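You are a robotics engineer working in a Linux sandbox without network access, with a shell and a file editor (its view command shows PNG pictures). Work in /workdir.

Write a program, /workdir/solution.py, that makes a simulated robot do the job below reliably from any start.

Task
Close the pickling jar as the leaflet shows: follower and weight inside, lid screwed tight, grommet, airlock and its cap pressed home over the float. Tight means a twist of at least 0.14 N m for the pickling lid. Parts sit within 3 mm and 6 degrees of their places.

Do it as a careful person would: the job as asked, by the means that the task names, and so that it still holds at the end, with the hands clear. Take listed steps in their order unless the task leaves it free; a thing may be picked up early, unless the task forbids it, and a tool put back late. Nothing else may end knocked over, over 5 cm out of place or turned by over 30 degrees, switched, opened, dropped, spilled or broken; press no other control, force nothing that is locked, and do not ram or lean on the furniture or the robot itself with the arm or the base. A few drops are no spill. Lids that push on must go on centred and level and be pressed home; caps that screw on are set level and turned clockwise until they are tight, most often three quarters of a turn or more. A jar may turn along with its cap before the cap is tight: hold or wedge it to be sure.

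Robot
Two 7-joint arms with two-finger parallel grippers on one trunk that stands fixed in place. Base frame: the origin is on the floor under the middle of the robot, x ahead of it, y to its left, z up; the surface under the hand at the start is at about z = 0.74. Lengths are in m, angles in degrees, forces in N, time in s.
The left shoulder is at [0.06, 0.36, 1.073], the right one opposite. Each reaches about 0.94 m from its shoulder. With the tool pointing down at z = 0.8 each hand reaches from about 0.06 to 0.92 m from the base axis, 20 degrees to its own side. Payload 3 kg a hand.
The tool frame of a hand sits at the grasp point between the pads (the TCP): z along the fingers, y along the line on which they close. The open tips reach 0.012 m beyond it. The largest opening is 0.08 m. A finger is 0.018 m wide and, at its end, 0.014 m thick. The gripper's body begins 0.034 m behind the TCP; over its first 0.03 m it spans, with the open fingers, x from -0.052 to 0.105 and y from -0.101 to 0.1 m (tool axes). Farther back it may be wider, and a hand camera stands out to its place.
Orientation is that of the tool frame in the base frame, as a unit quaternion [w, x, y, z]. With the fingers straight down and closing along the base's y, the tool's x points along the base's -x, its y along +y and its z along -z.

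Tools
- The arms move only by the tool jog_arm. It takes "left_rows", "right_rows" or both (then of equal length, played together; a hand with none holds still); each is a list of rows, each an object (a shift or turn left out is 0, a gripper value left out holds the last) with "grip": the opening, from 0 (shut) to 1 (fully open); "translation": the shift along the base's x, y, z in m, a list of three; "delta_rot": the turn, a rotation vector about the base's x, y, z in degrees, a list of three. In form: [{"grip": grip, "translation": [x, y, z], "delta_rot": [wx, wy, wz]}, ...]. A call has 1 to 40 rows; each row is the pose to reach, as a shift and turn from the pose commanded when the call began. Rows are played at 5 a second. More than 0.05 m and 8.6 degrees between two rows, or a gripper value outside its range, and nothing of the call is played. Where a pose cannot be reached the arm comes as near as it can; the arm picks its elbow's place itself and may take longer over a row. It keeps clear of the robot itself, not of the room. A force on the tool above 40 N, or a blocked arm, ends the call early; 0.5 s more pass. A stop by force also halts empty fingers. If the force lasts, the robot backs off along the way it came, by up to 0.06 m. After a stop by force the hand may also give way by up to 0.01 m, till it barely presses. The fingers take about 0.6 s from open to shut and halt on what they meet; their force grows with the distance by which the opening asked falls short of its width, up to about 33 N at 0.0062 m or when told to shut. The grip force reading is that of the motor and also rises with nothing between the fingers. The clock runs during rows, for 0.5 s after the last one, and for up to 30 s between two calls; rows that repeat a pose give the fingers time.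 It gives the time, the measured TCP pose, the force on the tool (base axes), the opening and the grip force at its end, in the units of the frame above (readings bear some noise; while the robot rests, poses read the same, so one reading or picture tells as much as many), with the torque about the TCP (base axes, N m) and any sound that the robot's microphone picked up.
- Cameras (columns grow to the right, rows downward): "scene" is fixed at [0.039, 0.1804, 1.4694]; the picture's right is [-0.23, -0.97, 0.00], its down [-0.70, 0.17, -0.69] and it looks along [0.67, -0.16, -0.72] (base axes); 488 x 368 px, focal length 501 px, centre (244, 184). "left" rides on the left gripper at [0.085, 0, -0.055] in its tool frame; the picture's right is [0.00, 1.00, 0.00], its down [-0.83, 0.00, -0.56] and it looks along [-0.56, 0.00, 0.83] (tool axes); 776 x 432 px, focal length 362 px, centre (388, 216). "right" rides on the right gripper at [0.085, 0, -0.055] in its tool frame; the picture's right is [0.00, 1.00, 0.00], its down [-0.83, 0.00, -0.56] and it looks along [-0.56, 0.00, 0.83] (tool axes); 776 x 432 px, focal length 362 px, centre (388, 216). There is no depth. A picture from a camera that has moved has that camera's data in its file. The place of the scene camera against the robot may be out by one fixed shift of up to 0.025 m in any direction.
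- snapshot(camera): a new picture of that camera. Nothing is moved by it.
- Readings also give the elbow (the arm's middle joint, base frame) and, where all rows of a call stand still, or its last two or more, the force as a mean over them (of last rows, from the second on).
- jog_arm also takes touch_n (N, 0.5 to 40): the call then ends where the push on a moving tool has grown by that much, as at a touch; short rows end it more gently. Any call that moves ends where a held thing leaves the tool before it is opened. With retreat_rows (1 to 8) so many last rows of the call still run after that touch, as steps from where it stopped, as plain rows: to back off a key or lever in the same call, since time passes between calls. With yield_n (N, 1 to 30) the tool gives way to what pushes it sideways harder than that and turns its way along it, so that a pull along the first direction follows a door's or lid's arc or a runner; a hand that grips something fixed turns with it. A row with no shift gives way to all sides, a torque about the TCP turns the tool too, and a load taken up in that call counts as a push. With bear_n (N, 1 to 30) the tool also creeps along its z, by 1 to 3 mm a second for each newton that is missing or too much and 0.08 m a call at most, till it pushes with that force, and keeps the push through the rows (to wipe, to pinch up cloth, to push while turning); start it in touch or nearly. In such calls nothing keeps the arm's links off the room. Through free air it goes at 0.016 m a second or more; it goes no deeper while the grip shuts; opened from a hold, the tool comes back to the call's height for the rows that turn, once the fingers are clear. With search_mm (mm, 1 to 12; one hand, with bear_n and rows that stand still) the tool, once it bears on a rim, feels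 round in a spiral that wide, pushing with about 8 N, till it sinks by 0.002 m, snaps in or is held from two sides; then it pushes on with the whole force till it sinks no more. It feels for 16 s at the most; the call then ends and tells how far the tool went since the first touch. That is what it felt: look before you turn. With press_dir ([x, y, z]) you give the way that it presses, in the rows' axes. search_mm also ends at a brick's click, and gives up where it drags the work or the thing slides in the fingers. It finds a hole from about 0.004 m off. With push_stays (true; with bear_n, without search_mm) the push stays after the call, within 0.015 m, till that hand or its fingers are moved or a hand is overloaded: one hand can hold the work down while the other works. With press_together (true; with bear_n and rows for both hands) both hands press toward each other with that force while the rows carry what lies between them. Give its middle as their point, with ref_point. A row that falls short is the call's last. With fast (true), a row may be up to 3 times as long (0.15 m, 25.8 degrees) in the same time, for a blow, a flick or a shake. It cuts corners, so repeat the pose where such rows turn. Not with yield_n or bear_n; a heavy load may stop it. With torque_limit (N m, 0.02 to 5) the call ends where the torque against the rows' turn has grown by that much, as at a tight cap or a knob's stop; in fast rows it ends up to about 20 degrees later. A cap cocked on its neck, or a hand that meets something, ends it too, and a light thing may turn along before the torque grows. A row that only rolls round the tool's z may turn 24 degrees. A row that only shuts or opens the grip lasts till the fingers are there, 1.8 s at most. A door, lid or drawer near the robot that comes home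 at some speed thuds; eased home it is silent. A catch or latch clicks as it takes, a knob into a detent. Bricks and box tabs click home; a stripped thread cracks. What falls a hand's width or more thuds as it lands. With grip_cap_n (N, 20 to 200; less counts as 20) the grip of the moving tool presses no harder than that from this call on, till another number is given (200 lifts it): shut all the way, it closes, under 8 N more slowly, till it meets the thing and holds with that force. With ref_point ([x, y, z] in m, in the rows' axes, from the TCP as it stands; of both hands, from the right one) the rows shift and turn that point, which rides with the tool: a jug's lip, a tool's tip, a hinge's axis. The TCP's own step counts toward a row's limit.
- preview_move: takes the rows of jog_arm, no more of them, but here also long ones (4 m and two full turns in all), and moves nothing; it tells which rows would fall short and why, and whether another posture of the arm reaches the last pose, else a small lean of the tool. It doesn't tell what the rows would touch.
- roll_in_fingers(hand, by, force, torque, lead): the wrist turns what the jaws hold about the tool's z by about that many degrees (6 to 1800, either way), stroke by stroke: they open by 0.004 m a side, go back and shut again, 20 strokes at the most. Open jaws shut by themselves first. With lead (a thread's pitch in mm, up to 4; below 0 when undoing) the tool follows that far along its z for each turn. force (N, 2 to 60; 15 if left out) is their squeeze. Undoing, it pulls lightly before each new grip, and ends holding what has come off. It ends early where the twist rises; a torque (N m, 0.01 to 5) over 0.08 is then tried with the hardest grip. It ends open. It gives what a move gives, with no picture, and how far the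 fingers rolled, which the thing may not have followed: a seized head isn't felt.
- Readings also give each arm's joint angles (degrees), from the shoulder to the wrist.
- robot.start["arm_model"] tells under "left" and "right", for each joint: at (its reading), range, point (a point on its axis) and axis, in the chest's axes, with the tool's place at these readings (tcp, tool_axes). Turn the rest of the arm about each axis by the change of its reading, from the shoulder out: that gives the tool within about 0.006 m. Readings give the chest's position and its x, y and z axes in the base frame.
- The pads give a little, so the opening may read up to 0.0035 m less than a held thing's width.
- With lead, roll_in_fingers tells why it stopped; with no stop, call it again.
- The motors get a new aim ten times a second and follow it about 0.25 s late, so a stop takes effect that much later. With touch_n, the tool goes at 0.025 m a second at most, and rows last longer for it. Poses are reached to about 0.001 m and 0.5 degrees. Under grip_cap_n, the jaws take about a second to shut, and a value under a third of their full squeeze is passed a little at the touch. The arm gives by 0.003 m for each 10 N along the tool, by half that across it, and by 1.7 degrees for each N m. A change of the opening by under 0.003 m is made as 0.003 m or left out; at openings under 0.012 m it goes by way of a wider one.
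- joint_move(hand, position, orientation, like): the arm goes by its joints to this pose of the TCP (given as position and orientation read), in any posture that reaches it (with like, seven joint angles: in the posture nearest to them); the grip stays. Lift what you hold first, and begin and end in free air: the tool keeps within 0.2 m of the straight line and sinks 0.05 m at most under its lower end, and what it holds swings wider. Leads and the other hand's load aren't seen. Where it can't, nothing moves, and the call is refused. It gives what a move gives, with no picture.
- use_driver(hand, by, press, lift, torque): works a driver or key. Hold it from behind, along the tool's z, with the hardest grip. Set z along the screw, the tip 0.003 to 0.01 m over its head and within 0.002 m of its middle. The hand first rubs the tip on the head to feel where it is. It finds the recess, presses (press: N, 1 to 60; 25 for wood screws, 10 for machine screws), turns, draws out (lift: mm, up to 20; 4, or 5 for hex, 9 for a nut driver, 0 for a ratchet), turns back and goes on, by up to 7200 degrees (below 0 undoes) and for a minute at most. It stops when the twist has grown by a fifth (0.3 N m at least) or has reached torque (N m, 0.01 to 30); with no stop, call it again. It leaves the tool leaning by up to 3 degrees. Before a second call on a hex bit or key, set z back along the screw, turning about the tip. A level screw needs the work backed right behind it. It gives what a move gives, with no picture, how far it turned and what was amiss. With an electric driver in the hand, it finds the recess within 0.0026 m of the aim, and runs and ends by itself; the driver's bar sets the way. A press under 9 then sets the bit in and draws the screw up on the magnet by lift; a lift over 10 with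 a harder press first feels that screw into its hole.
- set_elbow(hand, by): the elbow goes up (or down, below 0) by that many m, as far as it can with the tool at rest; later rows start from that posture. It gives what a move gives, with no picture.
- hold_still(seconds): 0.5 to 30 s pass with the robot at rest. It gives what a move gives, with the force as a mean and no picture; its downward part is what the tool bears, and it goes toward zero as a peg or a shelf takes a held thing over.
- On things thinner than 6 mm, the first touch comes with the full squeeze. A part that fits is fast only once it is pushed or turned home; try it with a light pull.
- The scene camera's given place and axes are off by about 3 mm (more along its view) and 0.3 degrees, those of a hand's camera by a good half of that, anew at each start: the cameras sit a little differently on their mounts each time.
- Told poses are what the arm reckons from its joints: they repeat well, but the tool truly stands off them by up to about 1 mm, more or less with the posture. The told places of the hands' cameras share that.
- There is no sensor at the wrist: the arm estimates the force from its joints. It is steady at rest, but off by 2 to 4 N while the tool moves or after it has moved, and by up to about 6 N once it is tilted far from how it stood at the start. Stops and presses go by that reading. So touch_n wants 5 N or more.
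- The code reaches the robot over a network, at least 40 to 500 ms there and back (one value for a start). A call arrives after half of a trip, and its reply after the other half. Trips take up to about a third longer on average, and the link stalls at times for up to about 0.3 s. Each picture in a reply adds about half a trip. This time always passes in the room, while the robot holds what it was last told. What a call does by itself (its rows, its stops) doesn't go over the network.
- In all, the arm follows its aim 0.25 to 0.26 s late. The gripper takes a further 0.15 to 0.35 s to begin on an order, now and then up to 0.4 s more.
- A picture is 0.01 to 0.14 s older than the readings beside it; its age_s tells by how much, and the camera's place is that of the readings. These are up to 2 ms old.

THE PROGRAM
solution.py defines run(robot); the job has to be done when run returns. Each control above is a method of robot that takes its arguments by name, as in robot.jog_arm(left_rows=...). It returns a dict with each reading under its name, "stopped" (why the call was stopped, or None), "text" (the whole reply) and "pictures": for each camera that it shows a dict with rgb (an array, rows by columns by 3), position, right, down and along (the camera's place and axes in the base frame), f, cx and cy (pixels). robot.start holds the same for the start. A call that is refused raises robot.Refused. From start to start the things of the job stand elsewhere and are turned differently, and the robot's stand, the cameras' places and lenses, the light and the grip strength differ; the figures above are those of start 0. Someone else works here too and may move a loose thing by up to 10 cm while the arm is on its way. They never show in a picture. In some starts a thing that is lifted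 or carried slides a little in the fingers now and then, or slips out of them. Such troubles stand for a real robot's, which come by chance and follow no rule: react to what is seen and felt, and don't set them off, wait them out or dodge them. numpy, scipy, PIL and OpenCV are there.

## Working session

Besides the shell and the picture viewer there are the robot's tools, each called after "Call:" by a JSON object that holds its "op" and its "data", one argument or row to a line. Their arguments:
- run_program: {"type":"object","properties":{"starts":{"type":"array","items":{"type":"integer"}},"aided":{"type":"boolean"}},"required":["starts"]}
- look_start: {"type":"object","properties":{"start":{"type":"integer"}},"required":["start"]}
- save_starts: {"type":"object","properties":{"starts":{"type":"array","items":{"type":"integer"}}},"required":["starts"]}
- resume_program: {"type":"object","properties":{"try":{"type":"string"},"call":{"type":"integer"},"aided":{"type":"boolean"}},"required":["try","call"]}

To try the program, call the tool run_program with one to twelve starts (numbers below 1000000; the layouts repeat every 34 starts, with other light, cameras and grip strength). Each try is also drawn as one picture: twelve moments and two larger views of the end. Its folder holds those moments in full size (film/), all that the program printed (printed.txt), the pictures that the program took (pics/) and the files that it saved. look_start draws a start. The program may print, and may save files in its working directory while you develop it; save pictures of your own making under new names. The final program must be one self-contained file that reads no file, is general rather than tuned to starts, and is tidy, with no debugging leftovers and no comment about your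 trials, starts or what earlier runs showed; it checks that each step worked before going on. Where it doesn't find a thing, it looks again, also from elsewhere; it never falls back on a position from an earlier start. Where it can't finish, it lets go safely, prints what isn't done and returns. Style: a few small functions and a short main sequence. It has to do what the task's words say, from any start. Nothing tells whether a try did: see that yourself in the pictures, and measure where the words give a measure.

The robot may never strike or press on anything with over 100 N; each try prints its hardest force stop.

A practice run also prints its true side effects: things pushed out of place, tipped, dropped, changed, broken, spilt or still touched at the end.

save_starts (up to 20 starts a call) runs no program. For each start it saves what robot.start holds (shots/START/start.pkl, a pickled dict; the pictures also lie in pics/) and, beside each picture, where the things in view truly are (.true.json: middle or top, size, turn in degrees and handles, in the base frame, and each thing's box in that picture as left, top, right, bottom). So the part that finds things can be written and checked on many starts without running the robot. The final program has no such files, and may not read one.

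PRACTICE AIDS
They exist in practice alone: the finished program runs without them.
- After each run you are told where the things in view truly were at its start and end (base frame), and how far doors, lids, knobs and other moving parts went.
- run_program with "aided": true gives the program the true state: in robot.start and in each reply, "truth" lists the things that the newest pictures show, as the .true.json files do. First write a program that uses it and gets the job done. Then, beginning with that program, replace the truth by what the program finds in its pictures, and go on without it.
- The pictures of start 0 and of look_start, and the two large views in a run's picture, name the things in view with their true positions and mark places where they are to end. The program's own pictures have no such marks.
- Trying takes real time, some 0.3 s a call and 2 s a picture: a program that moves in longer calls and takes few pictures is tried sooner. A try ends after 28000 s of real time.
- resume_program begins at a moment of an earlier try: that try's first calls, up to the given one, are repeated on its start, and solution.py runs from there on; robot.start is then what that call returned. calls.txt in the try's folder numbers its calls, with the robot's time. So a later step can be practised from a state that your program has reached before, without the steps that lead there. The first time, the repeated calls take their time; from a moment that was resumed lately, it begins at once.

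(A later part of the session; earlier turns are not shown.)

```bash
cd /workdir; wc -l src/*.py; cat mk.sh; cat src/1_facts.py
```

```text
   99 src/1_facts.py
  197 src/2_seeing.py
  191 src/3_moving.py
  239 src/4_bench.py
  352 src/5_job.py
 1078 total
#!/bin/bash
cd /workdir; cat src/[0-9]_*.py > solution.py; [ "$1" = final ] || cat dev/dbg.py >> solution.py; python3 -m py_compile solution.py
"""Close the pickling jar: follower, weight, lid, grommet, airlock, float and cap, in the leaflet's order."""
import copy
from collections import namedtuple
from functools import cache
from itertools import product

import cv2
import numpy as np
from scipy.optimize import minimize
from scipy.spatial.transform import Rotation as Rot

TABLE = 0.74
TRAVEL = 1.03
UP = np.array([0.0, 0.0, 1.0])

# Every part is a solid of revolution; lengths in this table are in mm.
# profile: its (radius, height) corners. colour: ranges of hue, saturation and brightness against the table.
# grip: its width, and the height at which it is held. base: the part that it is lined up with.
# mouth, seat: the height of its foot over the table as it begins to go in, and when it is in place.
Part = namedtuple('Part', 'profile colour grip base mouth seat')
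PARTS = dict(
    jar=Part([(0, 0), (42, 2), (42, 89), (40.5, 93), (38.4, 96.6), (33, 101.5), (27, 105.5), (27.05, 140),
              (23.65, 140), (23.65, 108), (0, 108)],
             ((20, 52), (0.13, 9), (-9, 9)), (57.5, 131), None, 0, 0),
    follower=Part([(0, 0), (21, 0), (21.85, 3.2), (6, 3.2), (6, 28.5), (4.5, 30), (0, 30)],
                  ((-180, 180), (0, 0.06), (0.05, 9)), (12, 26), 'jar', 140, 108),
    weight=Part([(6.7, 0), (19, 0), (21, 2), (21, 16), (19, 18), (8.7, 18), (6.7, 16)],
                ((172, 195), (0.13, 9), (-9, 9)), (42, 16), 'follower', 140, 111.3),
    lid=Part([(27.5, 0), (30.7, 0), (30, 16.3), (12.2, 16.3), (12, 22.1), (8.7, 22.1), (8, 13), (27.5, 13)],
             ((152, 174), (0.13, 9), (-9, 0.1)), (62, 12), 'jar', 140, 127),
    grommet=Part([(4.5, 0), (7, 0), (8, 1), (8, 8), (13.05, 8), (13.05, 17), (12, 18), (6, 18), (4.5, 16.5)],
                 ((-52, -22), (0.42, 9), (-9, 9)), (26, 16), 'lid', 149, 141),
    airlock=Part([(0, 0), (4.5, 0), (4.5, 16.2), (17, 16.2), (17, 66), (14.5, 66), (14.5, 19), (4, 19), (4, 57),
                  (3, 58), (0, 58)],
                 ((115, 170), (0.045, 0.22), (0, 9)), (34, 54), 'grommet', 159, 143),
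    float=Part([(7.8, 0), (10.08, 0), (10.08, 29), (9, 30), (0, 30), (0, 28), (7.8, 28)],
               ((-100, -65), (0.45, 9), (-9, 9)), (20, 28), 'airlock', 209, 174),
    cap=Part([(17.8, 0), (20.5, 0), (20.5, 11.5), (19.5, 12.5), (0, 12.5), (0, 9), (17.8, 9)],
             ((-18, 12), (0.45, 9), (-9, 9)), (41, 11), 'airlock', 209, 200))
ORDER = list(PARTS)
# The angles from upright at which a fallen part comes to rest.
LEANS = dict(follower=[123], weight=[90], lid=[90, 180], grommet=[54, 90, 180], airlock=[90], float=[90, 180],
             cap=[90, 180])
PUSH_FITS = ['grommet', 'airlock', 'cap']
PITCH = 0.0042  # of the lid's thread
RIM = 2 / 3  # a part with more than this share of its way still to go stands on the rim
BLOCK_RADIUS, BLOCK_HEIGHT, BLOCK_FLOOR = 0.043, 0.02, 0.004  # the block that the airlock stands in
LEAFLET_WIDTH, LEAFLET_HEIGHT, LEAFLET_LEAN = 0.42, 0.265, 30
TABLE_COLOUR = ((55, 85), (0.17, 0.34), (-9, 9))
PAPER_COLOUR = ((-180, 180), (0, 0.08), (-0.1, 9))

# The stretch of table that is searched, as a grid of cells.
CELL = 0.003
GRID = np.stack(np.meshgrid(np.arange(0.18, 1.06, CELL), np.arange(-0.5, 0.5, CELL), indexing='ij'), -1)


class Trouble(Exception):
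    """A step did not work."""


def size(name):
    """A part's radius and height in m."""
    return np.max(PARTS[name].profile, 0) / 1000


def bulk(name):
    """The radius and height of upright cylinders that together enclose a part."""
    return dict(jar=[(0.042, 0.1), (0.028, 0.14)], lid=[(0.0307, 0.0163), (0.0122, 0.0221)]).get(name, [size(name)])


def underside(name, lean):
    """How far a part reaches below its foot when it leans by this angle."""
    return np.max(np.array(PARTS[name].profile) @ [abs(np.sin(np.radians(lean))), -np.cos(np.radians(lean))]) / 1000


def entry(name):
    """How far a part goes in, from the mouth to its seat."""
    return (PARTS[name].mouth - PARTS[name].seat) / 1000


def resting(name, xy):
    """The foot of a loose thing at this place on the table."""
    return np.array([*xy[:2], TABLE + (BLOCK_FLOOR if name == 'airlock' else 0)])


def level(height):
    """The search grid as points at this height."""
    return np.dstack([GRID, np.full(GRID.shape[:2], height)])


def apart(a, b):
    """The distance between places, seen from above."""
    return np.linalg.norm(a[..., :2] - b[..., :2], axis=-1)


def unit(vector):
    return vector / np.linalg.norm(vector)
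```

```bash
cd /workdir; cat src/2_seeing.py
```

```text
# ---------------------------------------------------------------- seeing

def sample(image, pixels):
    """The image's values at an array of (column, row) places; zero outside it."""
    flat = np.float32(pixels).reshape(-1, pixels.shape[-2], 2)
    return cv2.remap(image, flat, None, cv2.INTER_LINEAR).reshape(*pixels.shape[:-1], *image.shape[2:])


class View:
    """A hand camera's picture, with its colours and edges."""

    def __init__(self, picture, correction, hidden):
        self.eye = np.array(picture['position'], float) + correction
        self.axes = np.array([picture[key] for key in ('right', 'down', 'along')], float).T
        self.focal, self.centre = picture['f'], np.array([picture['cx'], picture['cy']]) - 0.5
        rgb = cv2.GaussianBlur(np.float32(picture['rgb']), (0, 0), 0.7)
        lab = cv2.cvtColor(rgb / 255, cv2.COLOR_RGB2Lab)
        gx, gy = (cv2.Scharr(lab, -1, dx, 1 - dx, scale=1 / 32) for dx in (1, 0))
        self.gradients = np.dstack([(gx * gx).sum(2), (gx * gy).sum(2), (gy * gy).sum(2)])
        # The purple table serves as the reference for white balance and brightness.
        r, g, b = np.moveaxis(np.log(rgb + 8), -1, 0)
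        tones = np.dstack([r - g, b - g, (r + g + b) / 3])
        purple = r + b - 2 * g > 0.17
        table = np.median(tones[purple], 0) if purple.mean() > 0.03 else np.array([0.1, 0.21, 4.8])
        u, v, self.light = np.moveaxis(tones - table + [0.09, 0.23, 0], -1, 0)
        self.hue, self.saturation = np.degrees(np.arctan2(v, u)), np.hypot(u, v)
        self.open = np.ones(g.shape, np.float32)
        for points in hidden:
            cv2.fillConvexPoly(self.open, self.hull(points), 0)

    def project(self, points):
        local = (points - self.eye) @ self.axes
        return self.centre + self.focal * local[..., :2] / np.maximum(local[..., 2:], 1e-3)

    def hull(self, points):
        return cv2.convexHull(np.int32(self.project(points).round()))

    def mask(self, colour):
        (h0, h1), (s0, s1), (l0, l1) = colour
        return self.open * (((self.hue - h0) % 360 <= h1 - h0) & (s0 <= self.saturation) & (self.saturation <= s1)
                            & (l0 <= self.light) & (self.light <= l1))

    def plan(self, image, height):
        """The image as it lies on the search grid at this height."""
        return sample(image, self.project(level(height)))

    def edges(self, points, tangents):
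        """How clearly an edge runs through each point along its tangent."""
        at = self.project(points)
        way = self.project(points + 1e-4 * tangents) - at
        u, v = np.moveaxis(way / (np.linalg.norm(way, axis=-1, keepdims=True) + 1e-9), -1, 0)
        xx, xy, yy = np.moveaxis(sample(self.gradients, at), -1, 0)
        across = np.maximum(v * v * xx - 2 * u * v * xy + u * u * yy, 0)
        return np.log1p(across / (1 + 4 * np.maximum(xx + yy - across, 0))) / 2


def share(views, colour, height):
    """Per grid cell at this height: the share of the views that show this colour there."""
    seen = sum(view.plan(view.open, height) for view in views)
    return sum(view.plan(view.mask(colour), height) for view in views) / np.maximum(seen, 1)


def peak(score):
    return GRID[np.unravel_index(score.argmax(), score.shape)], score.max()


def zone_mean(image, zone):
    return cv2.filter2D(image, -1, np.float32(zone) / zone.sum(), borderType=cv2.BORDER_CONSTANT)


def ring_mean(image, inner, outer):
    k = np.arange(-int(outer / CELL) - 1, int(outer / CELL) + 2) * CELL
    radius = np.hypot(k, k[:, None])
    return zone_mean(image, (inner <= radius) & (radius <= outer))


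def spot(name, views, height, allowed):
    """Where at this height the colour of a part fills a disc of its size best, and how well."""
    radius, colour = size(name)[0], share(views, PARTS[name].colour, height)
    score = ring_mean(colour, 0, 0.85 * radius) - 1.5 * ring_mean(colour, radius + 0.006, radius + 0.016)
    return peak(cv2.GaussianBlur(score, (0, 0), 1) * allowed)


def find_table(views):
    """Per grid cell: how far it lies inside the table's edge."""
    bare = cv2.erode(np.uint8(share(views, TABLE_COLOUR, TABLE) > 0.5), np.ones((5, 5)))
    patches, _ = cv2.findContours(bare, cv2.RETR_EXTERNAL, cv2.CHAIN_APPROX_SIMPLE)
    if not patches:
        raise Trouble('the table is not to be seen')
    top = cv2.fillConvexPoly(np.zeros_like(bare), cv2.convexHull(max(patches, key=cv2.contourArea)), 1)
    return cv2.distanceTransform(np.pad(top, 1), cv2.DIST_L2, 3)[1:-1, 1:-1] * CELL


def find_leaflet(views):
    """The middle of the leaflet's lower edge and the way that it faces, or None."""
    paper, table = share(views, PAPER_COLOUR, TABLE), share(views, TABLE_COLOUR, TABLE)
    k = np.arange(-85, 86) * CELL
    leaflet, best = None, 0.3
    for angle in np.radians(np.arange(0, 360, 2)):
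        ahead = k[:, None] * np.cos(angle) + k * np.sin(angle)
        aside = abs(k[:, None] * np.sin(angle) - k * np.cos(angle)) - LEAFLET_WIDTH / 2
        strip = abs(ahead + 0.012) < 0.012
        zones = (paper, strip & (aside < 0)), (table, (abs(ahead - 0.012) < 0.012) & (aside < 0)), \
            (table + 0.2, strip & (abs(aside - 0.015) < 0.015))
        score = np.prod([zone_mean(image, zone) for image, zone in zones], 0)
        if score.max() > best:
            edge, best = peak(score)
            leaflet = edge, np.array([np.cos(angle), np.sin(angle)])
    return leaflet


def outline(stack, eye):
    """Points on the edges that eye sees of a stack of parts, given as names and heights in mm, and their tangents."""
    profiles = [(np.array(PARTS[name].profile) + [0, height]) / 1000 for name, height in stack]
    points, tangents, solid = [], [], np.zeros((2200, 500), np.uint8)
    for corners in profiles:
        cv2.fillPoly(solid, [np.int32(corners * 1e4)], 1)
        for (r0, z0), (r, z), (r1, z1) in zip(np.roll(corners, 1, 0), corners, np.roll(corners, -1, 0)):
            edge_on = abs(eye[2] - z) < 0.25 * np.hypot(*eye[:2]) and r < 0.95 * corners[:, 0].max()
            if r > 0 and not edge_on and abs(np.angle(complex(r1 - r, z1 - z) / complex(r - r0, z - z0))) > 0.7:
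                a = np.linspace(0, 2 * np.pi, int(30 + 2500 * r), endpoint=False)
                points.append(np.c_[r * np.cos(a), r * np.sin(a), np.full(len(a), z)])
                tangents.append(np.c_[-np.sin(a), np.cos(a), np.zeros(len(a))])
            grazing = (r - (r1 - r) / (z1 - z) * (z - eye[2])) / np.hypot(*eye[:2]) if z1 > z + 0.003 else 2
            for a in np.arctan2(eye[1], eye[0]) + np.arccos(grazing) * np.array([1, -1]) if abs(grazing) < 1 else ():
                low, high = np.array([[r * np.cos(a), r * np.sin(a), z], [r1 * np.cos(a), r1 * np.sin(a), z1]])
                points.append(np.linspace(low, high, int((z1 - z) / 0.002) + 2)[1:-1])
                tangents.append(np.tile(unit(high - low), (len(points[-1]), 1)))
    points, tangents = np.vstack(points), np.vstack(tangents)
    rays = (eye - points) / np.linalg.norm(eye - points, axis=1, keepdims=True)
    x, y, z = np.moveaxis(points[:, None] + rays[:, None] * np.arange(0.001, 0.2, 0.001)[:, None], -1, 0)
    seen = ~sample(cv2.erode(solid, np.ones((5, 5))), np.dstack([np.hypot(x, y), z]) * 1e4).any(1)
    return np.array([points[seen], tangents[seen]])


Match = namedtuple('Match', 'foot turn clarity colour extent')


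def match(name, views, foot, spread, turn=Rot.identity(), squeeze=1.0, load=()):
    """Fit a part's edges to the views, searching by spread along its x, y, z (mm) and about its y (degrees)."""
    spread, pivot = np.array(spread, float), UP * PARTS[name].grip[1] / 1000
    pixel = 1000 * min(np.linalg.norm(view.eye - foot - pivot) / view.focal for view in views)
    steps, oval = np.array([1.5 * pixel, 1.5 * pixel, 2.5 * pixel, 3]), np.array([squeeze ** -0.3, squeeze, 1])

    def poses(shifts):
        turns = turn * Rot.from_euler('y', shifts[:, 3:], degrees=True)
        return foot + turn.apply(shifts[:, :3] / 1000 + pivot) - turns.apply(pivot), turns

    def outlines(shift):
        feet, turns = poses(shift[None])
        return [oval * outline([(name, 0), *load], turns[0].inv().apply(view.eye - feet[0]) / oval) for view in views]

    def scores(shifts):
        feet, turns = poses(shifts)
        axes = turns.inv().as_matrix()
        return np.mean([view.edges(feet[:, None] + points @ axes, tangents @ axes).mean(1)
                        for view, (points, tangents) in zip(views, shapes)], 0)

    shapes = outlines(np.zeros(4))
    grid = np.stack(np.meshgrid(*[np.arange(-n, n + 1) for n in spread // steps]), -1).reshape(-1, 4) * steps
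    rough = np.concatenate([scores(grid[i:i + 1000]) for i in range(0, len(grid), 1000)])
    best, free = grid[rough.argmax()], np.diag(steps)[spread > 0]
    shapes = outlines(best)
    simplex = np.vstack([np.zeros(len(free)), 0.6 * np.eye(len(free))])
    fine = minimize(lambda x: -scores((best + x @ free)[None])[0], simplex[0], method='Nelder-Mead',
                    options=dict(initial_simplex=simplex, xatol=0.02, fatol=1e-3))
    feet, turns = poses((best + fine.x @ free)[None])
    colour = np.mean([coloured(name, view, feet[0] + turns[0].apply(points)) for view, (points, _) in zip(views, shapes)])
    extent = sum(len(np.unique((points - UP * 0.001) // 0.004, axis=0)) for points, _ in shapes)
    return Match(feet[0], turns[0], -fine.fun, colour, extent)


def clearest(fits, margin=0.0):
    """The clearest of several fits; the others have to beat the first by the margin."""
    fits = list(fits)
    return max(fits, key=lambda fit: fit.clarity + margin * (fit is fits[0]))


def match_fallen(name, views, middle):
    """Of all ways in which a part can stand or lie round this point, the one that explains the most edges."""
    radii, heights = np.transpose(PARTS[name].profile)
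    heart, fits = UP * np.average(heights, weights=radii) / 1000, []
    for lean in [0, *LEANS[name]]:
        for heading in range(0, 360 if lean % 180 else 1, 15):
            turn = Rot.from_euler('yz', [lean, heading], degrees=True)
            spread = (7, 5, 7, 0) if lean % 180 else (5, 5, heights.max() / 2 + 3, 0)
            fits.append(match(name, views, middle - turn.apply(heart), spread, turn))
    chance = 0.45 * clearest(fits).clarity
    return max(fits, key=lambda fit: (fit.clarity - chance) * fit.extent)


def coloured(name, view, points):
    """The share of the picture round these points that has the part's colour."""
    inside = cv2.fillConvexPoly(np.zeros_like(view.open), view.hull(points), 1)
    return (inside * view.mask(PARTS[name].colour)).sum() / max((inside * view.open).sum(), 1)
```

```bash
cd /workdir; cat src/3_moving.py
```

```text
# ---------------------------------------------------------------- moving

def attitude(yaw, tilt=0.0):
    """The tool pointing down, its camera looking along yaw; tilt raises the camera's side."""
    return Rot.from_euler('yz', [180 + tilt, yaw], degrees=True)


def box(x, y, z, step=0.012):
    sides = [np.linspace(low, high, int((high - low) / step) + 2) for low, high in (x, y, z)]
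    return np.stack(np.meshgrid(*sides), -1).reshape(-1, 3)


@cache
def fingers(opening):
    """Points on the fingers in tool axes: tip and shank of each."""
    half = opening / 2
    tip = box((-0.01, 0.01), (half, half + 0.015), (-0.006, 0.013))
    shank = np.vstack([tip[tip[:, 2] < 0], box((-0.012, 0.012), (half + 0.005, half + 0.034), (-0.034, -0.028))])
    return [piece * [1, side, 1] for side in (1, -1) for piece in (tip, shank)]


PAD, TIP = 0.0035, 0.0125  # the pads' middle and the finger tips, beyond the TCP
HAND = np.vstack([box((-0.023, 0.023), (-0.104, 0.104), (-0.045, -0.034)),
                  box((-0.034, 0.034), (-0.104, 0.104), (-0.125, -0.07), 0.02),
                  box((-0.054, -0.03), (-0.015, 0.015), (-0.082, -0.044), 0.02),
                  box((0.074, 0.112), (-0.015, 0.015), (-0.084, -0.047), 0.02)])
UPPER_ARM, FOREARM, STRETCH = 0.327, 0.393, 0.717
HUB = 0.207  # from the TCP back to the wrist's last joint

# A thing in the fingers: its foot in tool axes, the tool's tilt that sets it upright, and where it came from.
Hold = namedtuple('Hold', 'name offset tilt origin')


class Arm:
    """One arm: its readings, its moves and its camera."""

    def __init__(self, robot, side):
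        start, model = robot.start, robot.start['arm_model'][side]
        self.robot, self.side = robot, side
        self.shoulder = np.array(start['chest position']) + np.array(model['point'][1]) @ start['chest axes']
        self.pan, self.sense = np.sign([model['axis'][joint][2] for joint in (0, 6)])
        self.rolls = np.sort(self.sense * np.array(model['range'][6])) + [20, -20]
        self.sideways = 90 * np.sign(self.rolls.sum())
        self.correction, self.calibrated, self.hold, self.snaps = np.zeros(3), False, None, 0
        self.read(start)

    def bearing(self, point):
        return np.degrees(np.arctan2(point[1] - self.shoulder[1], point[0] - self.shoulder[0]))

    def read(self, reply):
        self.pos, self.twist = np.array(reply[self.side + '_position']), reply[self.side + '_wrist_torque'][2]
        self.width = reply[self.side + '_width']
        self.turn = Rot.from_quat(np.roll(reply[self.side + '_orientation'], -1))
        x, y, _ = self.turn.as_matrix().T
        wound = self.bearing(self.pos) + self.sense * reply[self.side + '_joint angles'][6]
        self.yaw = wound + (np.degrees(np.arctan2(-y[0], y[1])) - wound + 180) % 360 - 180
        self.tilt = np.degrees(np.arcsin(x[2]))

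    def ask(self, control, **arguments):
        """Call the robot. Keeps count of the push fits that are heard to snap home or to pop apart."""
        try:
            reply = getattr(self.robot, control)(**arguments)
        except self.robot.Refused as refusal:
            raise Trouble(refusal) from refusal
        if control != 'snapshot':
            self.read(reply)
        heard = reply.get('heard') or ''
        self.snaps += heard.count('snap') - heard.count('pop')
        if self.hold and ('left the tool' in (reply.get('stopped') or '') or 'thud' in heard):
            name, self.hold = self.hold.name, None
            raise Trouble(f'the {name} slipped out of the fingers')
        return reply

    def jog(self, rows, **options):
        """Play rows. Returns why they were stopped, if they were."""
        return self.ask('jog_arm', **{self.side + '_rows': rows}, **options)['stopped']

    def move(self, pos, yaw=None, tilt=None, opening=None, step=0.03, dwell=0, **options):
        """Go straight to a pose. Returns why the move was stopped, if it was."""
        begin = np.array([self.yaw, self.tilt])
        turn = np.array([0 if yaw is None else yaw - self.yaw, 0 if tilt is None else tilt - self.tilt])
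        shift = np.array(pos) - self.pos
        count = int(max(np.linalg.norm(shift) / step, np.linalg.norm(turn) / 7.5)) + 1
        if count + dwell > 40:
            return (self.move(self.pos + shift / 2, *(begin + turn / 2), opening, step, **options)
                    or self.move(pos, *(begin + turn), opening, step, dwell, **options))
        grip = {} if opening is None else {'grip': min(opening / 0.08, 1.0)}
        rows = [{'translation': list(t * shift), **grip,
                 'delta_rot': list((attitude(*(begin + t * turn)) * self.turn.inv()).as_rotvec(degrees=True))}
                for t in np.arange(1, count + 1) / count]
        return self.jog(rows + rows[-1:] * dwell, **options)

    def go(self, pos, *turn, **options):
        """A move that has to arrive without meeting anything."""
        if self.move(pos, *turn, **options) or np.linalg.norm(self.pos - pos) > 0.02:
            raise Trouble(f'the {self.side} hand did not get to its place')

    def rise(self, height, **options):
        if self.pos[2] < height - 0.005 and self.move([*self.pos[:2], height], **options):
            raise Trouble(f'the {self.side} hand cannot rise')

    def travel(self, pos, yaw, tilt=0.0, opening=None):
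        """Go up, across and warily down to a pose. A short way above the jar's height needs no climb."""
        short = apart(pos, self.pos) < 0.06 and min(pos[2], self.pos[2]) > TABLE + size('jar')[1]
        height = max(pos[2], self.pos[2] if short else TRAVEL)
        self.rise(height)
        self.go([*pos[:2], height], yaw, tilt, opening)
        if pos[2] < height - 0.002:
            self.go(pos, yaw, tilt, step=0.02, touch_n=15)

    def lower(self, pos, yaw, tilt, approach=0.012):
        """Come down in shrinking steps, each of which takes out the error of the last. True if it got there."""
        for height in (approach, 0.5 * approach, 0.2 * approach, 0):
            if self.move(pos + UP * height, yaw, tilt, step=0.005, touch_n=7):
                return False
        return np.linalg.norm(self.pos - pos) < 0.004

    def swing(self, pos, yaw, tilt=0.0):
        """Go high over the table by the joints, which also raises an elbow that has crept aside."""
        self.rise(TRAVEL)
        if self.pos[2] < TRAVEL + 0.04:
            self.go(self.pos + 0.06 * (UP + unit(self.shoulder - self.pos)))
        bearing, orientation = self.bearing(pos), np.roll(attitude(yaw, tilt).as_quat(), 1)
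        try:
            stopped = self.ask('joint_move', hand=self.side, position=list(pos), orientation=list(orientation),
                               like=[self.pan * bearing, 0, 0, 110, 0, 70, self.sense * (yaw - bearing)])['stopped']
        except Trouble:
            stopped = self.move(pos, yaw, tilt)
        if stopped:
            raise Trouble(f'the {self.side} hand met something on its way')

    def face(self, point, yaw, tilt):
        """Swing toward a point, staying well within reach."""
        way = (point - self.shoulder) * [1, 1, 0]
        hub = self.shoulder + way * min(1, 0.55 / np.linalg.norm(way)) + (HUB + 0.02) * UP
        self.swing(hub + attitude(yaw, tilt).apply(HUB * UP), yaw, tilt)

    def park(self):
        home = self.shoulder + [0.19, 0.06 * np.sign(self.shoulder[1]), 0.23]
        if np.linalg.norm(self.pos - home) > 0.02:
            self.swing(home, 0)

    def grip(self, opening, force=200):
        self.jog([{'grip': min(opening / 0.08, 1.0)}] * 2, grip_cap_n=force)

    def let_go(self):
        self.hold = None
        self.grip(self.width + 0.014)
        self.rise(self.pos[2] + 0.035, step=0.008)

    def placing(self, foot, yaw):
        """The pose in which the held thing stands at this foot, as upright as the hand can tilt over a table."""
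        name, offset, upright, _ = self.hold
        for tilt in np.linspace(upright, 0, 100):
            pos = UP * underside(name, upright - tilt) - attitude(yaw, tilt).apply(offset)
            if pos[2] + attitude(yaw, tilt).apply(HAND)[:, 2].min() > 0.002:
                break
        return foot + pos, yaw, tilt

    def look(self):
        self.ask('hold_still', seconds=0.5)
        picture = self.ask('snapshot', camera=self.side)['pictures'][self.side]
        hidden = [self.pos + self.turn.apply(piece) for piece in fingers(self.width)]
        return View(picture, self.turn.apply(self.correction), hidden)

    def joints(self, pos, along):
        """The wrist and the raised elbow for a tool that points along this way."""
        hub, elbow = pos - HUB * along, self.shoulder
        for _ in range(2):
            wrist = hub + 0.088 * unit(elbow - hub - along * ((elbow - hub) @ along))
            way, span = unit(self.shoulder - wrist), np.linalg.norm(self.shoulder - wrist)
            ahead = min((FOREARM ** 2 - UPPER_ARM ** 2 + span ** 2) / (2 * span), FOREARM)
            elbow = wrist + ahead * way + unit(UP - way * way[2]) * np.sqrt(FOREARM ** 2 - ahead ** 2)
        return wrist, elbow

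    def slack(self, pos, along=-UP):
        """How much farther the arm could stretch and the wrist bend back, at this pose and on the way down to it."""
        wrists = [self.joints(np.array([*pos[:2], z]), along)[0] for z in (pos[2], TRAVEL)]
        bend = (pos - HUB * along - wrists[0]) @ unit((pos - self.shoulder) * [1, 1, 0]) + 0.03
        return min(STRETCH - np.linalg.norm(wrists - self.shoulder, axis=1).max(), bend)

    def balls(self, pos, along):
        """Middles and radii of balls that fill the wrist and the forearm, which bulge on the inner side."""
        wrist, elbow = self.joints(pos, along)
        back = unit(elbow - wrist)
        inner = unit(np.cross(back, along)) * np.sign(self.shoulder[1])
        middles = [pos - 0.15 * along, pos - HUB * along, wrist + 0.04 * inner, wrist + 0.08 * inner,
                   wrist + 0.06 * back + 0.085 * inner, wrist + 0.12 * back + 0.085 * inner]
        return np.vstack([middles, np.linspace(wrist, elbow, 9)]), np.r_[0.05, 0.05, 0.06, 0.06, 0.045, 0.045, [0.065] * 9]
```

```bash
cd /workdir; cat src/4_bench.py
```

```text
# ---------------------------------------------------------------- knowing where things are, and planning

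ROOM = 0.005  # the room that a hand should have on all sides
TILTS = (0, 12, 20, 25, 30, 38, -12, -20)
STATIONS = ([((0.40, 0.02, 1.2), -15, 10), ((0.42, 0.04, 1.2), -90, 22), ((0.64, 0.02, 1.17), -90, 22),
             ((0.62, 0.15, 1.17), -140, 15)],
            [((0.45, -0.1, 1.15), -110, 30), ((0.7, 0.15, 1.12), -60, 15), ((0.45, 0.2, 1.15), -30, 20)])
VIVID_FIRST = ('float', 'cap', 'grommet', 'lid', 'weight', 'jar', 'airlock', 'follower')

Grasp = namedtuple('Grasp', 'gap arm yaw tilt')


def opening_for(name):
    return PARTS[name].grip[0] / 1000 + 0.016


def skew(yaw, axis):
    """How far the line on which the fingers close is from square to this axis."""
    return abs(attitude(yaw).apply([0, 1, 0]) @ axis)


def grasp_point(name, foot, yaw, tilt):
    """The TCP for holding an upright thing; a tilted pad is raised by what its corner dips."""
    dip = 0.009 * (np.cos(np.radians(tilt)) + abs(np.sin(np.radians(tilt))) - 1)
    return foot + UP * (PARTS[name].grip[1] / 1000 + dip) - attitude(yaw, tilt).apply(UP * PAD)


class Bench:
    """The table as last seen: the feet of the jar and of the loose parts, the leaflet, and what is on the jar."""

    def __init__(self, robot):
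        self.arms = [Arm(robot, 'left'), Arm(robot, 'right')]
        self.arm, self.stack, self.feet, self.fallen = self.arms[0], ['jar'], {}, {}
        self.leaflet = self.block = self.inland = self.handled = None

    def use(self, arm):
        """Give the table to this arm."""
        for other in self.arms:
            if other is not arm:
                other.park()
        self.arm = arm
        return arm

    def seat(self, name):
        return self.feet['jar'] + UP * PARTS[name].seat / 1000

    def snaps(self):
        return sum(arm.snaps for arm in self.arms)

    def survey(self):
        """Look over the whole table, from more places if something is missing. Returns the views."""
        held = {arm.hold.name: arm.hold.origin for arm in self.arms if arm.hold}
        wanted = [name for name in VIVID_FIRST if name not in self.stack[1:] and name not in held]
        arm, views, before = self.use(self.arms[0]), [], self.feet
        arm.rise(TRAVEL)
        if not arm.hold:
            arm.grip(0.08)
        for stations in STATIONS:
            for station in stations:
                arm.swing(*station)
                views.append(arm.look())
            self.inland, self.leaflet, self.feet = find_table(views), find_leaflet(views) or self.leaflet, dict(held)
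            if all([self.locate(name, views) for name in wanted]) and self.leaflet:
                break
        if 'airlock' in self.feet and 'airlock' not in held:
            self.block = resting('block', self.feet['airlock'])
        if 'jar' not in self.feet:
            self.feet = before
            raise Trouble('the jar is not to be seen')
        return views

    def locate(self, name, views, near=None):
        """Find a thing anywhere, or close to a foot, and note its place."""
        height = TABLE + size(name)[1] * dict(follower=0.1, jar=0.5).get(name, 0.75)
        foot = resting(name, spot(name, views, height, self.vacant())[0]) if near is None else near
        search = 35 if near is None and name == 'jar' else 12
        loads = self.loads() if name == 'jar' else [()]
        seen = clearest(match(name, views, foot, (search, search, 0, 0), load=load) for load in loads)
        found = seen.clarity > (0.25 if search > 12 else 0.36) and (name == 'jar' or seen.colour > 0.2)
        if found:
            self.feet[name] = seen.foot
        return found

    def seek(self, name, views):
        """The middle of a part that may lie anywhere, also on top of other things."""
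        middle, best = None, 0.1
        for height in TABLE + np.arange(0.005, 0.22, 0.005):
            in_sight = sum(view.plan(view.open, height) for view in views) > min(len(views) - 0.5, 2.5)
            xy, score = spot(name, views, height, in_sight & (self.leaflet_gap(level(height)) > 0.005))
            if score > best:
                middle, best = np.r_[xy, height], score
        if middle is None:
            raise Trouble(f'the {name} is not to be found')
        return middle

    def loads(self):
        """What the jar may bear: the parts in place, without or with the next one, which may stand proud."""
        fixed = [(name, PARTS[name].seat) for name in self.stack[1:]]
        return [fixed] + [[*fixed, (name, PARTS[name].seat + proud)]
                          for name in ORDER[len(self.stack):][:1] for proud in (0, 3, 6)]

    def vacant(self):
        """The grid cells on which nothing is known to stand."""
        taken = [apart(GRID, foot) < size(name)[0] + 0.005 for name, foot in self.feet.items()]
        return ~np.any([*taken, self.leaflet_gap(level(TABLE)) < 0.005], 0)

    def leaflet_gap(self, points):
        if not self.leaflet:
            return np.ones(points.shape[:-1])
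        edge, facing = self.leaflet
        offset, height, lean = points[..., :2] - edge, points[..., 2] - TABLE, np.radians(LEAFLET_LEAN)
        return np.max([offset @ facing * np.cos(lean) + height * np.sin(lean), height - LEAFLET_HEIGHT,
                       abs(offset @ [-facing[1], facing[0]]) - LEAFLET_WIDTH / 2], 0)

    def columns(self, name):
        """All but the named thing as upright cylinders: foot, radius, height."""
        feet = {other: foot for other, foot in self.feet.items() if other not in (name, *self.stack)}
        feet.update({other: self.seat(other) for other in self.stack if name != 'jar'})
        things = [(foot, *column) for other, foot in feet.items() for column in bulk(other)]
        return things + ([] if self.block is None else [(self.block, BLOCK_RADIUS, BLOCK_HEIGHT)])

    def floor(self, name, point):
        """The height of what lies under a point of the named thing."""
        tops = [base[2] + height for base, radius, height in self.columns(name) if apart(base, point) < radius]
        return max([TABLE] + [top for top in tops if top < point[2]])

    def room(self, name, foot):
        """The room round a thing's own body at this foot."""
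        gaps = [apart(foot, base) - radius for base, radius, _ in self.columns(name)]
        return min(self.leaflet_gap(foot), *gaps) - size(name)[0]

    def gap(self, name, foot, arm, yaw, tilt):
        """The least room round the hand and arm as they hold the thing there; below 0 if that can't be."""
        pos, turn = grasp_point(name, foot, yaw, tilt), attitude(yaw, tilt)
        slack = arm.slack(pos, turn.apply(UP))
        if slack < 0:
            return slack
        hand = pos + turn.apply(np.vstack([HAND, *fingers(opening_for(name))]))
        balls, radii = arm.balls(pos, turn.apply(UP))
        points, gaps = np.vstack([hand, balls]), []
        for base, radius, height in self.columns(name):
            out, over = apart(points, base) - radius, points[:, 2] - base[2] - height
            gaps.append(np.where((out > 0) & (over > 0), np.hypot(out, over), np.maximum(out, over)))
        gaps = np.min([*gaps, self.leaflet_gap(points)], 0) - np.r_[np.zeros(len(hand)), radii]
        return min(slack, gaps.min(), hand[:len(HAND), 2].min() - TABLE, (balls[:, 2] - radii).min() - TABLE)

    def grasps(self, name, foot, arms, tilts=(0,)):
        """All ways to grip a thing across its axis."""
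        for tilt, arm in product(tilts, arms):
            for yaw in arm.bearing(foot) + np.arange(*arm.rolls, 9):
                if name not in self.fallen or skew(yaw, self.fallen[name]) < 0.4:
                    yield Grasp(self.gap(name, foot, arm, yaw, tilt), arm, yaw, tilt)

    def best_grasp(self, name, arms, tilts=(0,)):
        """The roomiest grasp; of like ones that with the arm in use, and with the least roll and tilt."""
        def merit(grasp):
            roll = grasp.yaw - grasp.arm.bearing(self.feet[name])
            return (min(grasp.gap, 0.015) + 0.02 * min(grasp.gap, 0.04) + 0.003 * (grasp.arm is self.arm)
                    - 1e-5 * abs(roll) - 1e-4 * abs(grasp.tilt))
        return max(self.grasps(name, self.feet[name], arms, tilts), key=merit)

    def reaching(self, room):
        """The arms that can work over the jar with the tool upright and with this much reach to spare."""
        return [arm for arm in self.arms if arm.slack(self.seat('lid')) > room]

    def builders(self):
        """The arms to work over the jar with, that in use first."""
        arms = self.reaching(ROOM) or self.reaching(0)
        if not arms:
            raise Trouble('the jar is out of reach')
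        return sorted(arms, key=lambda arm: arm is not self.arm)

    def imagine(self, **changes):
        other = copy.copy(self)
        vars(other).update(changes)
        return other

    def hindrance(self, name, room=ROOM):
        """At a thing's turn: 0 if it can be used where it stands, 1 if it has to be moved first, else 2."""
        then = self.imagine(stack=ORDER[:max(ORDER.index(name), 1)])

        def fits(arms, tilts):
            return any(grasp.gap > room for grasp in then.grasps(name, self.feet[name], arms, tilts))

        if name in self.fallen:
            return 0 if fits(self.arms, TILTS) else 2
        if self.reaching(room) if name == 'jar' else fits(self.reaching(ROOM), (0,)):
            return 0
        return 1 if name != 'airlock' and fits(self.arms, TILTS) else 2

    def places(self, name, origin):
        """The free places for a thing, from its origin outward."""
        if name == 'airlock':
            return [resting(name, self.block)]
        cells = np.vstack([origin[:2], GRID[::5, ::5][self.inland[::5, ::5] > size(name)[0] + 0.03]])
        cells = cells[np.argsort(apart(cells, origin))][:150 if name == 'jar' else None]
        return (resting(name, xy) for xy in cells if self.room(name, resting(name, xy)) > 2 * ROOM)

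    def clearing(self, name, arm):
        """The place within the arm's reach that lies farthest from all things and from the table's edge."""
        cells, inland = level(TABLE)[::5, ::5][self.inland[::5, ::5] > 0], self.inland[::5, ::5][self.inland[::5, ::5] > 0]
        rooms = [min(self.room(name, foot), 2 * arm.slack(foot)) for foot in cells]
        return cells[np.argmax(np.minimum(rooms, inland - size(name)[0]))]

    def landing(self, name, foot, arm, yaw, tilt):
        """A roomy yaw, near this one if can be, at which the arm can leave the thing at this foot, or None."""
        gaps = {grasp.yaw: grasp.gap for grasp in self.grasps(name, foot, [arm], [tilt])}
        end = max(gaps, key=lambda option: min(gaps[option], 4 * ROOM) - 1e-5 * abs(option - yaw))
        if name == 'jar':  # it is carried just over the table
            path = zip(np.linspace(self.feet[name], foot, 8)[1:], np.linspace(yaw, end, 8)[1:])
            if any(min(self.room(name, at), self.gap(name, at, arm, turn, tilt)) < ROOM for at, turn in path):
                return None
        return end if gaps[end] > ROOM else None

    def plan_shift(self, target, room):
        """A move that eases the target and hinders nothing else: the thing, its grasp, its new foot and yaw."""
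        level = self.hindrance(target)
        if not level:
            return None
        levels = {name: self.hindrance(name) for name in self.feet}
        for name in sorted(self.feet, key=lambda name: apart(self.feet[name], self.feet[target]) + (name == 'jar')):
            if not self.worth_moving(name, target, level, room):
                continue
            grasp = self.best_grasp(name, self.arms, TILTS)
            for foot in self.places(name, self.feet[name]) if grasp.gap > ROOM else ():
                moved = self.imagine(feet={**self.feet, name: foot})
                if moved.hindrance(target, room) < level:
                    yaw = self.landing(name, foot, *grasp[1:])
                    if yaw is not None and all(moved.hindrance(other) <= levels[other] for other in levels):
                        return name, grasp, foot, yaw
        return None

    def worth_moving(self, name, target, level, room):
        if name == 'jar':
            return ('grommet' not in self.stack or 'airlock' in self.feet) and (target == 'jar' or level == 2)
        without = self.imagine(feet={other: foot for other, foot in self.feet.items() if other != name})
        return name != 'airlock' and (name == target or without.hindrance(target, room) < level)
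```

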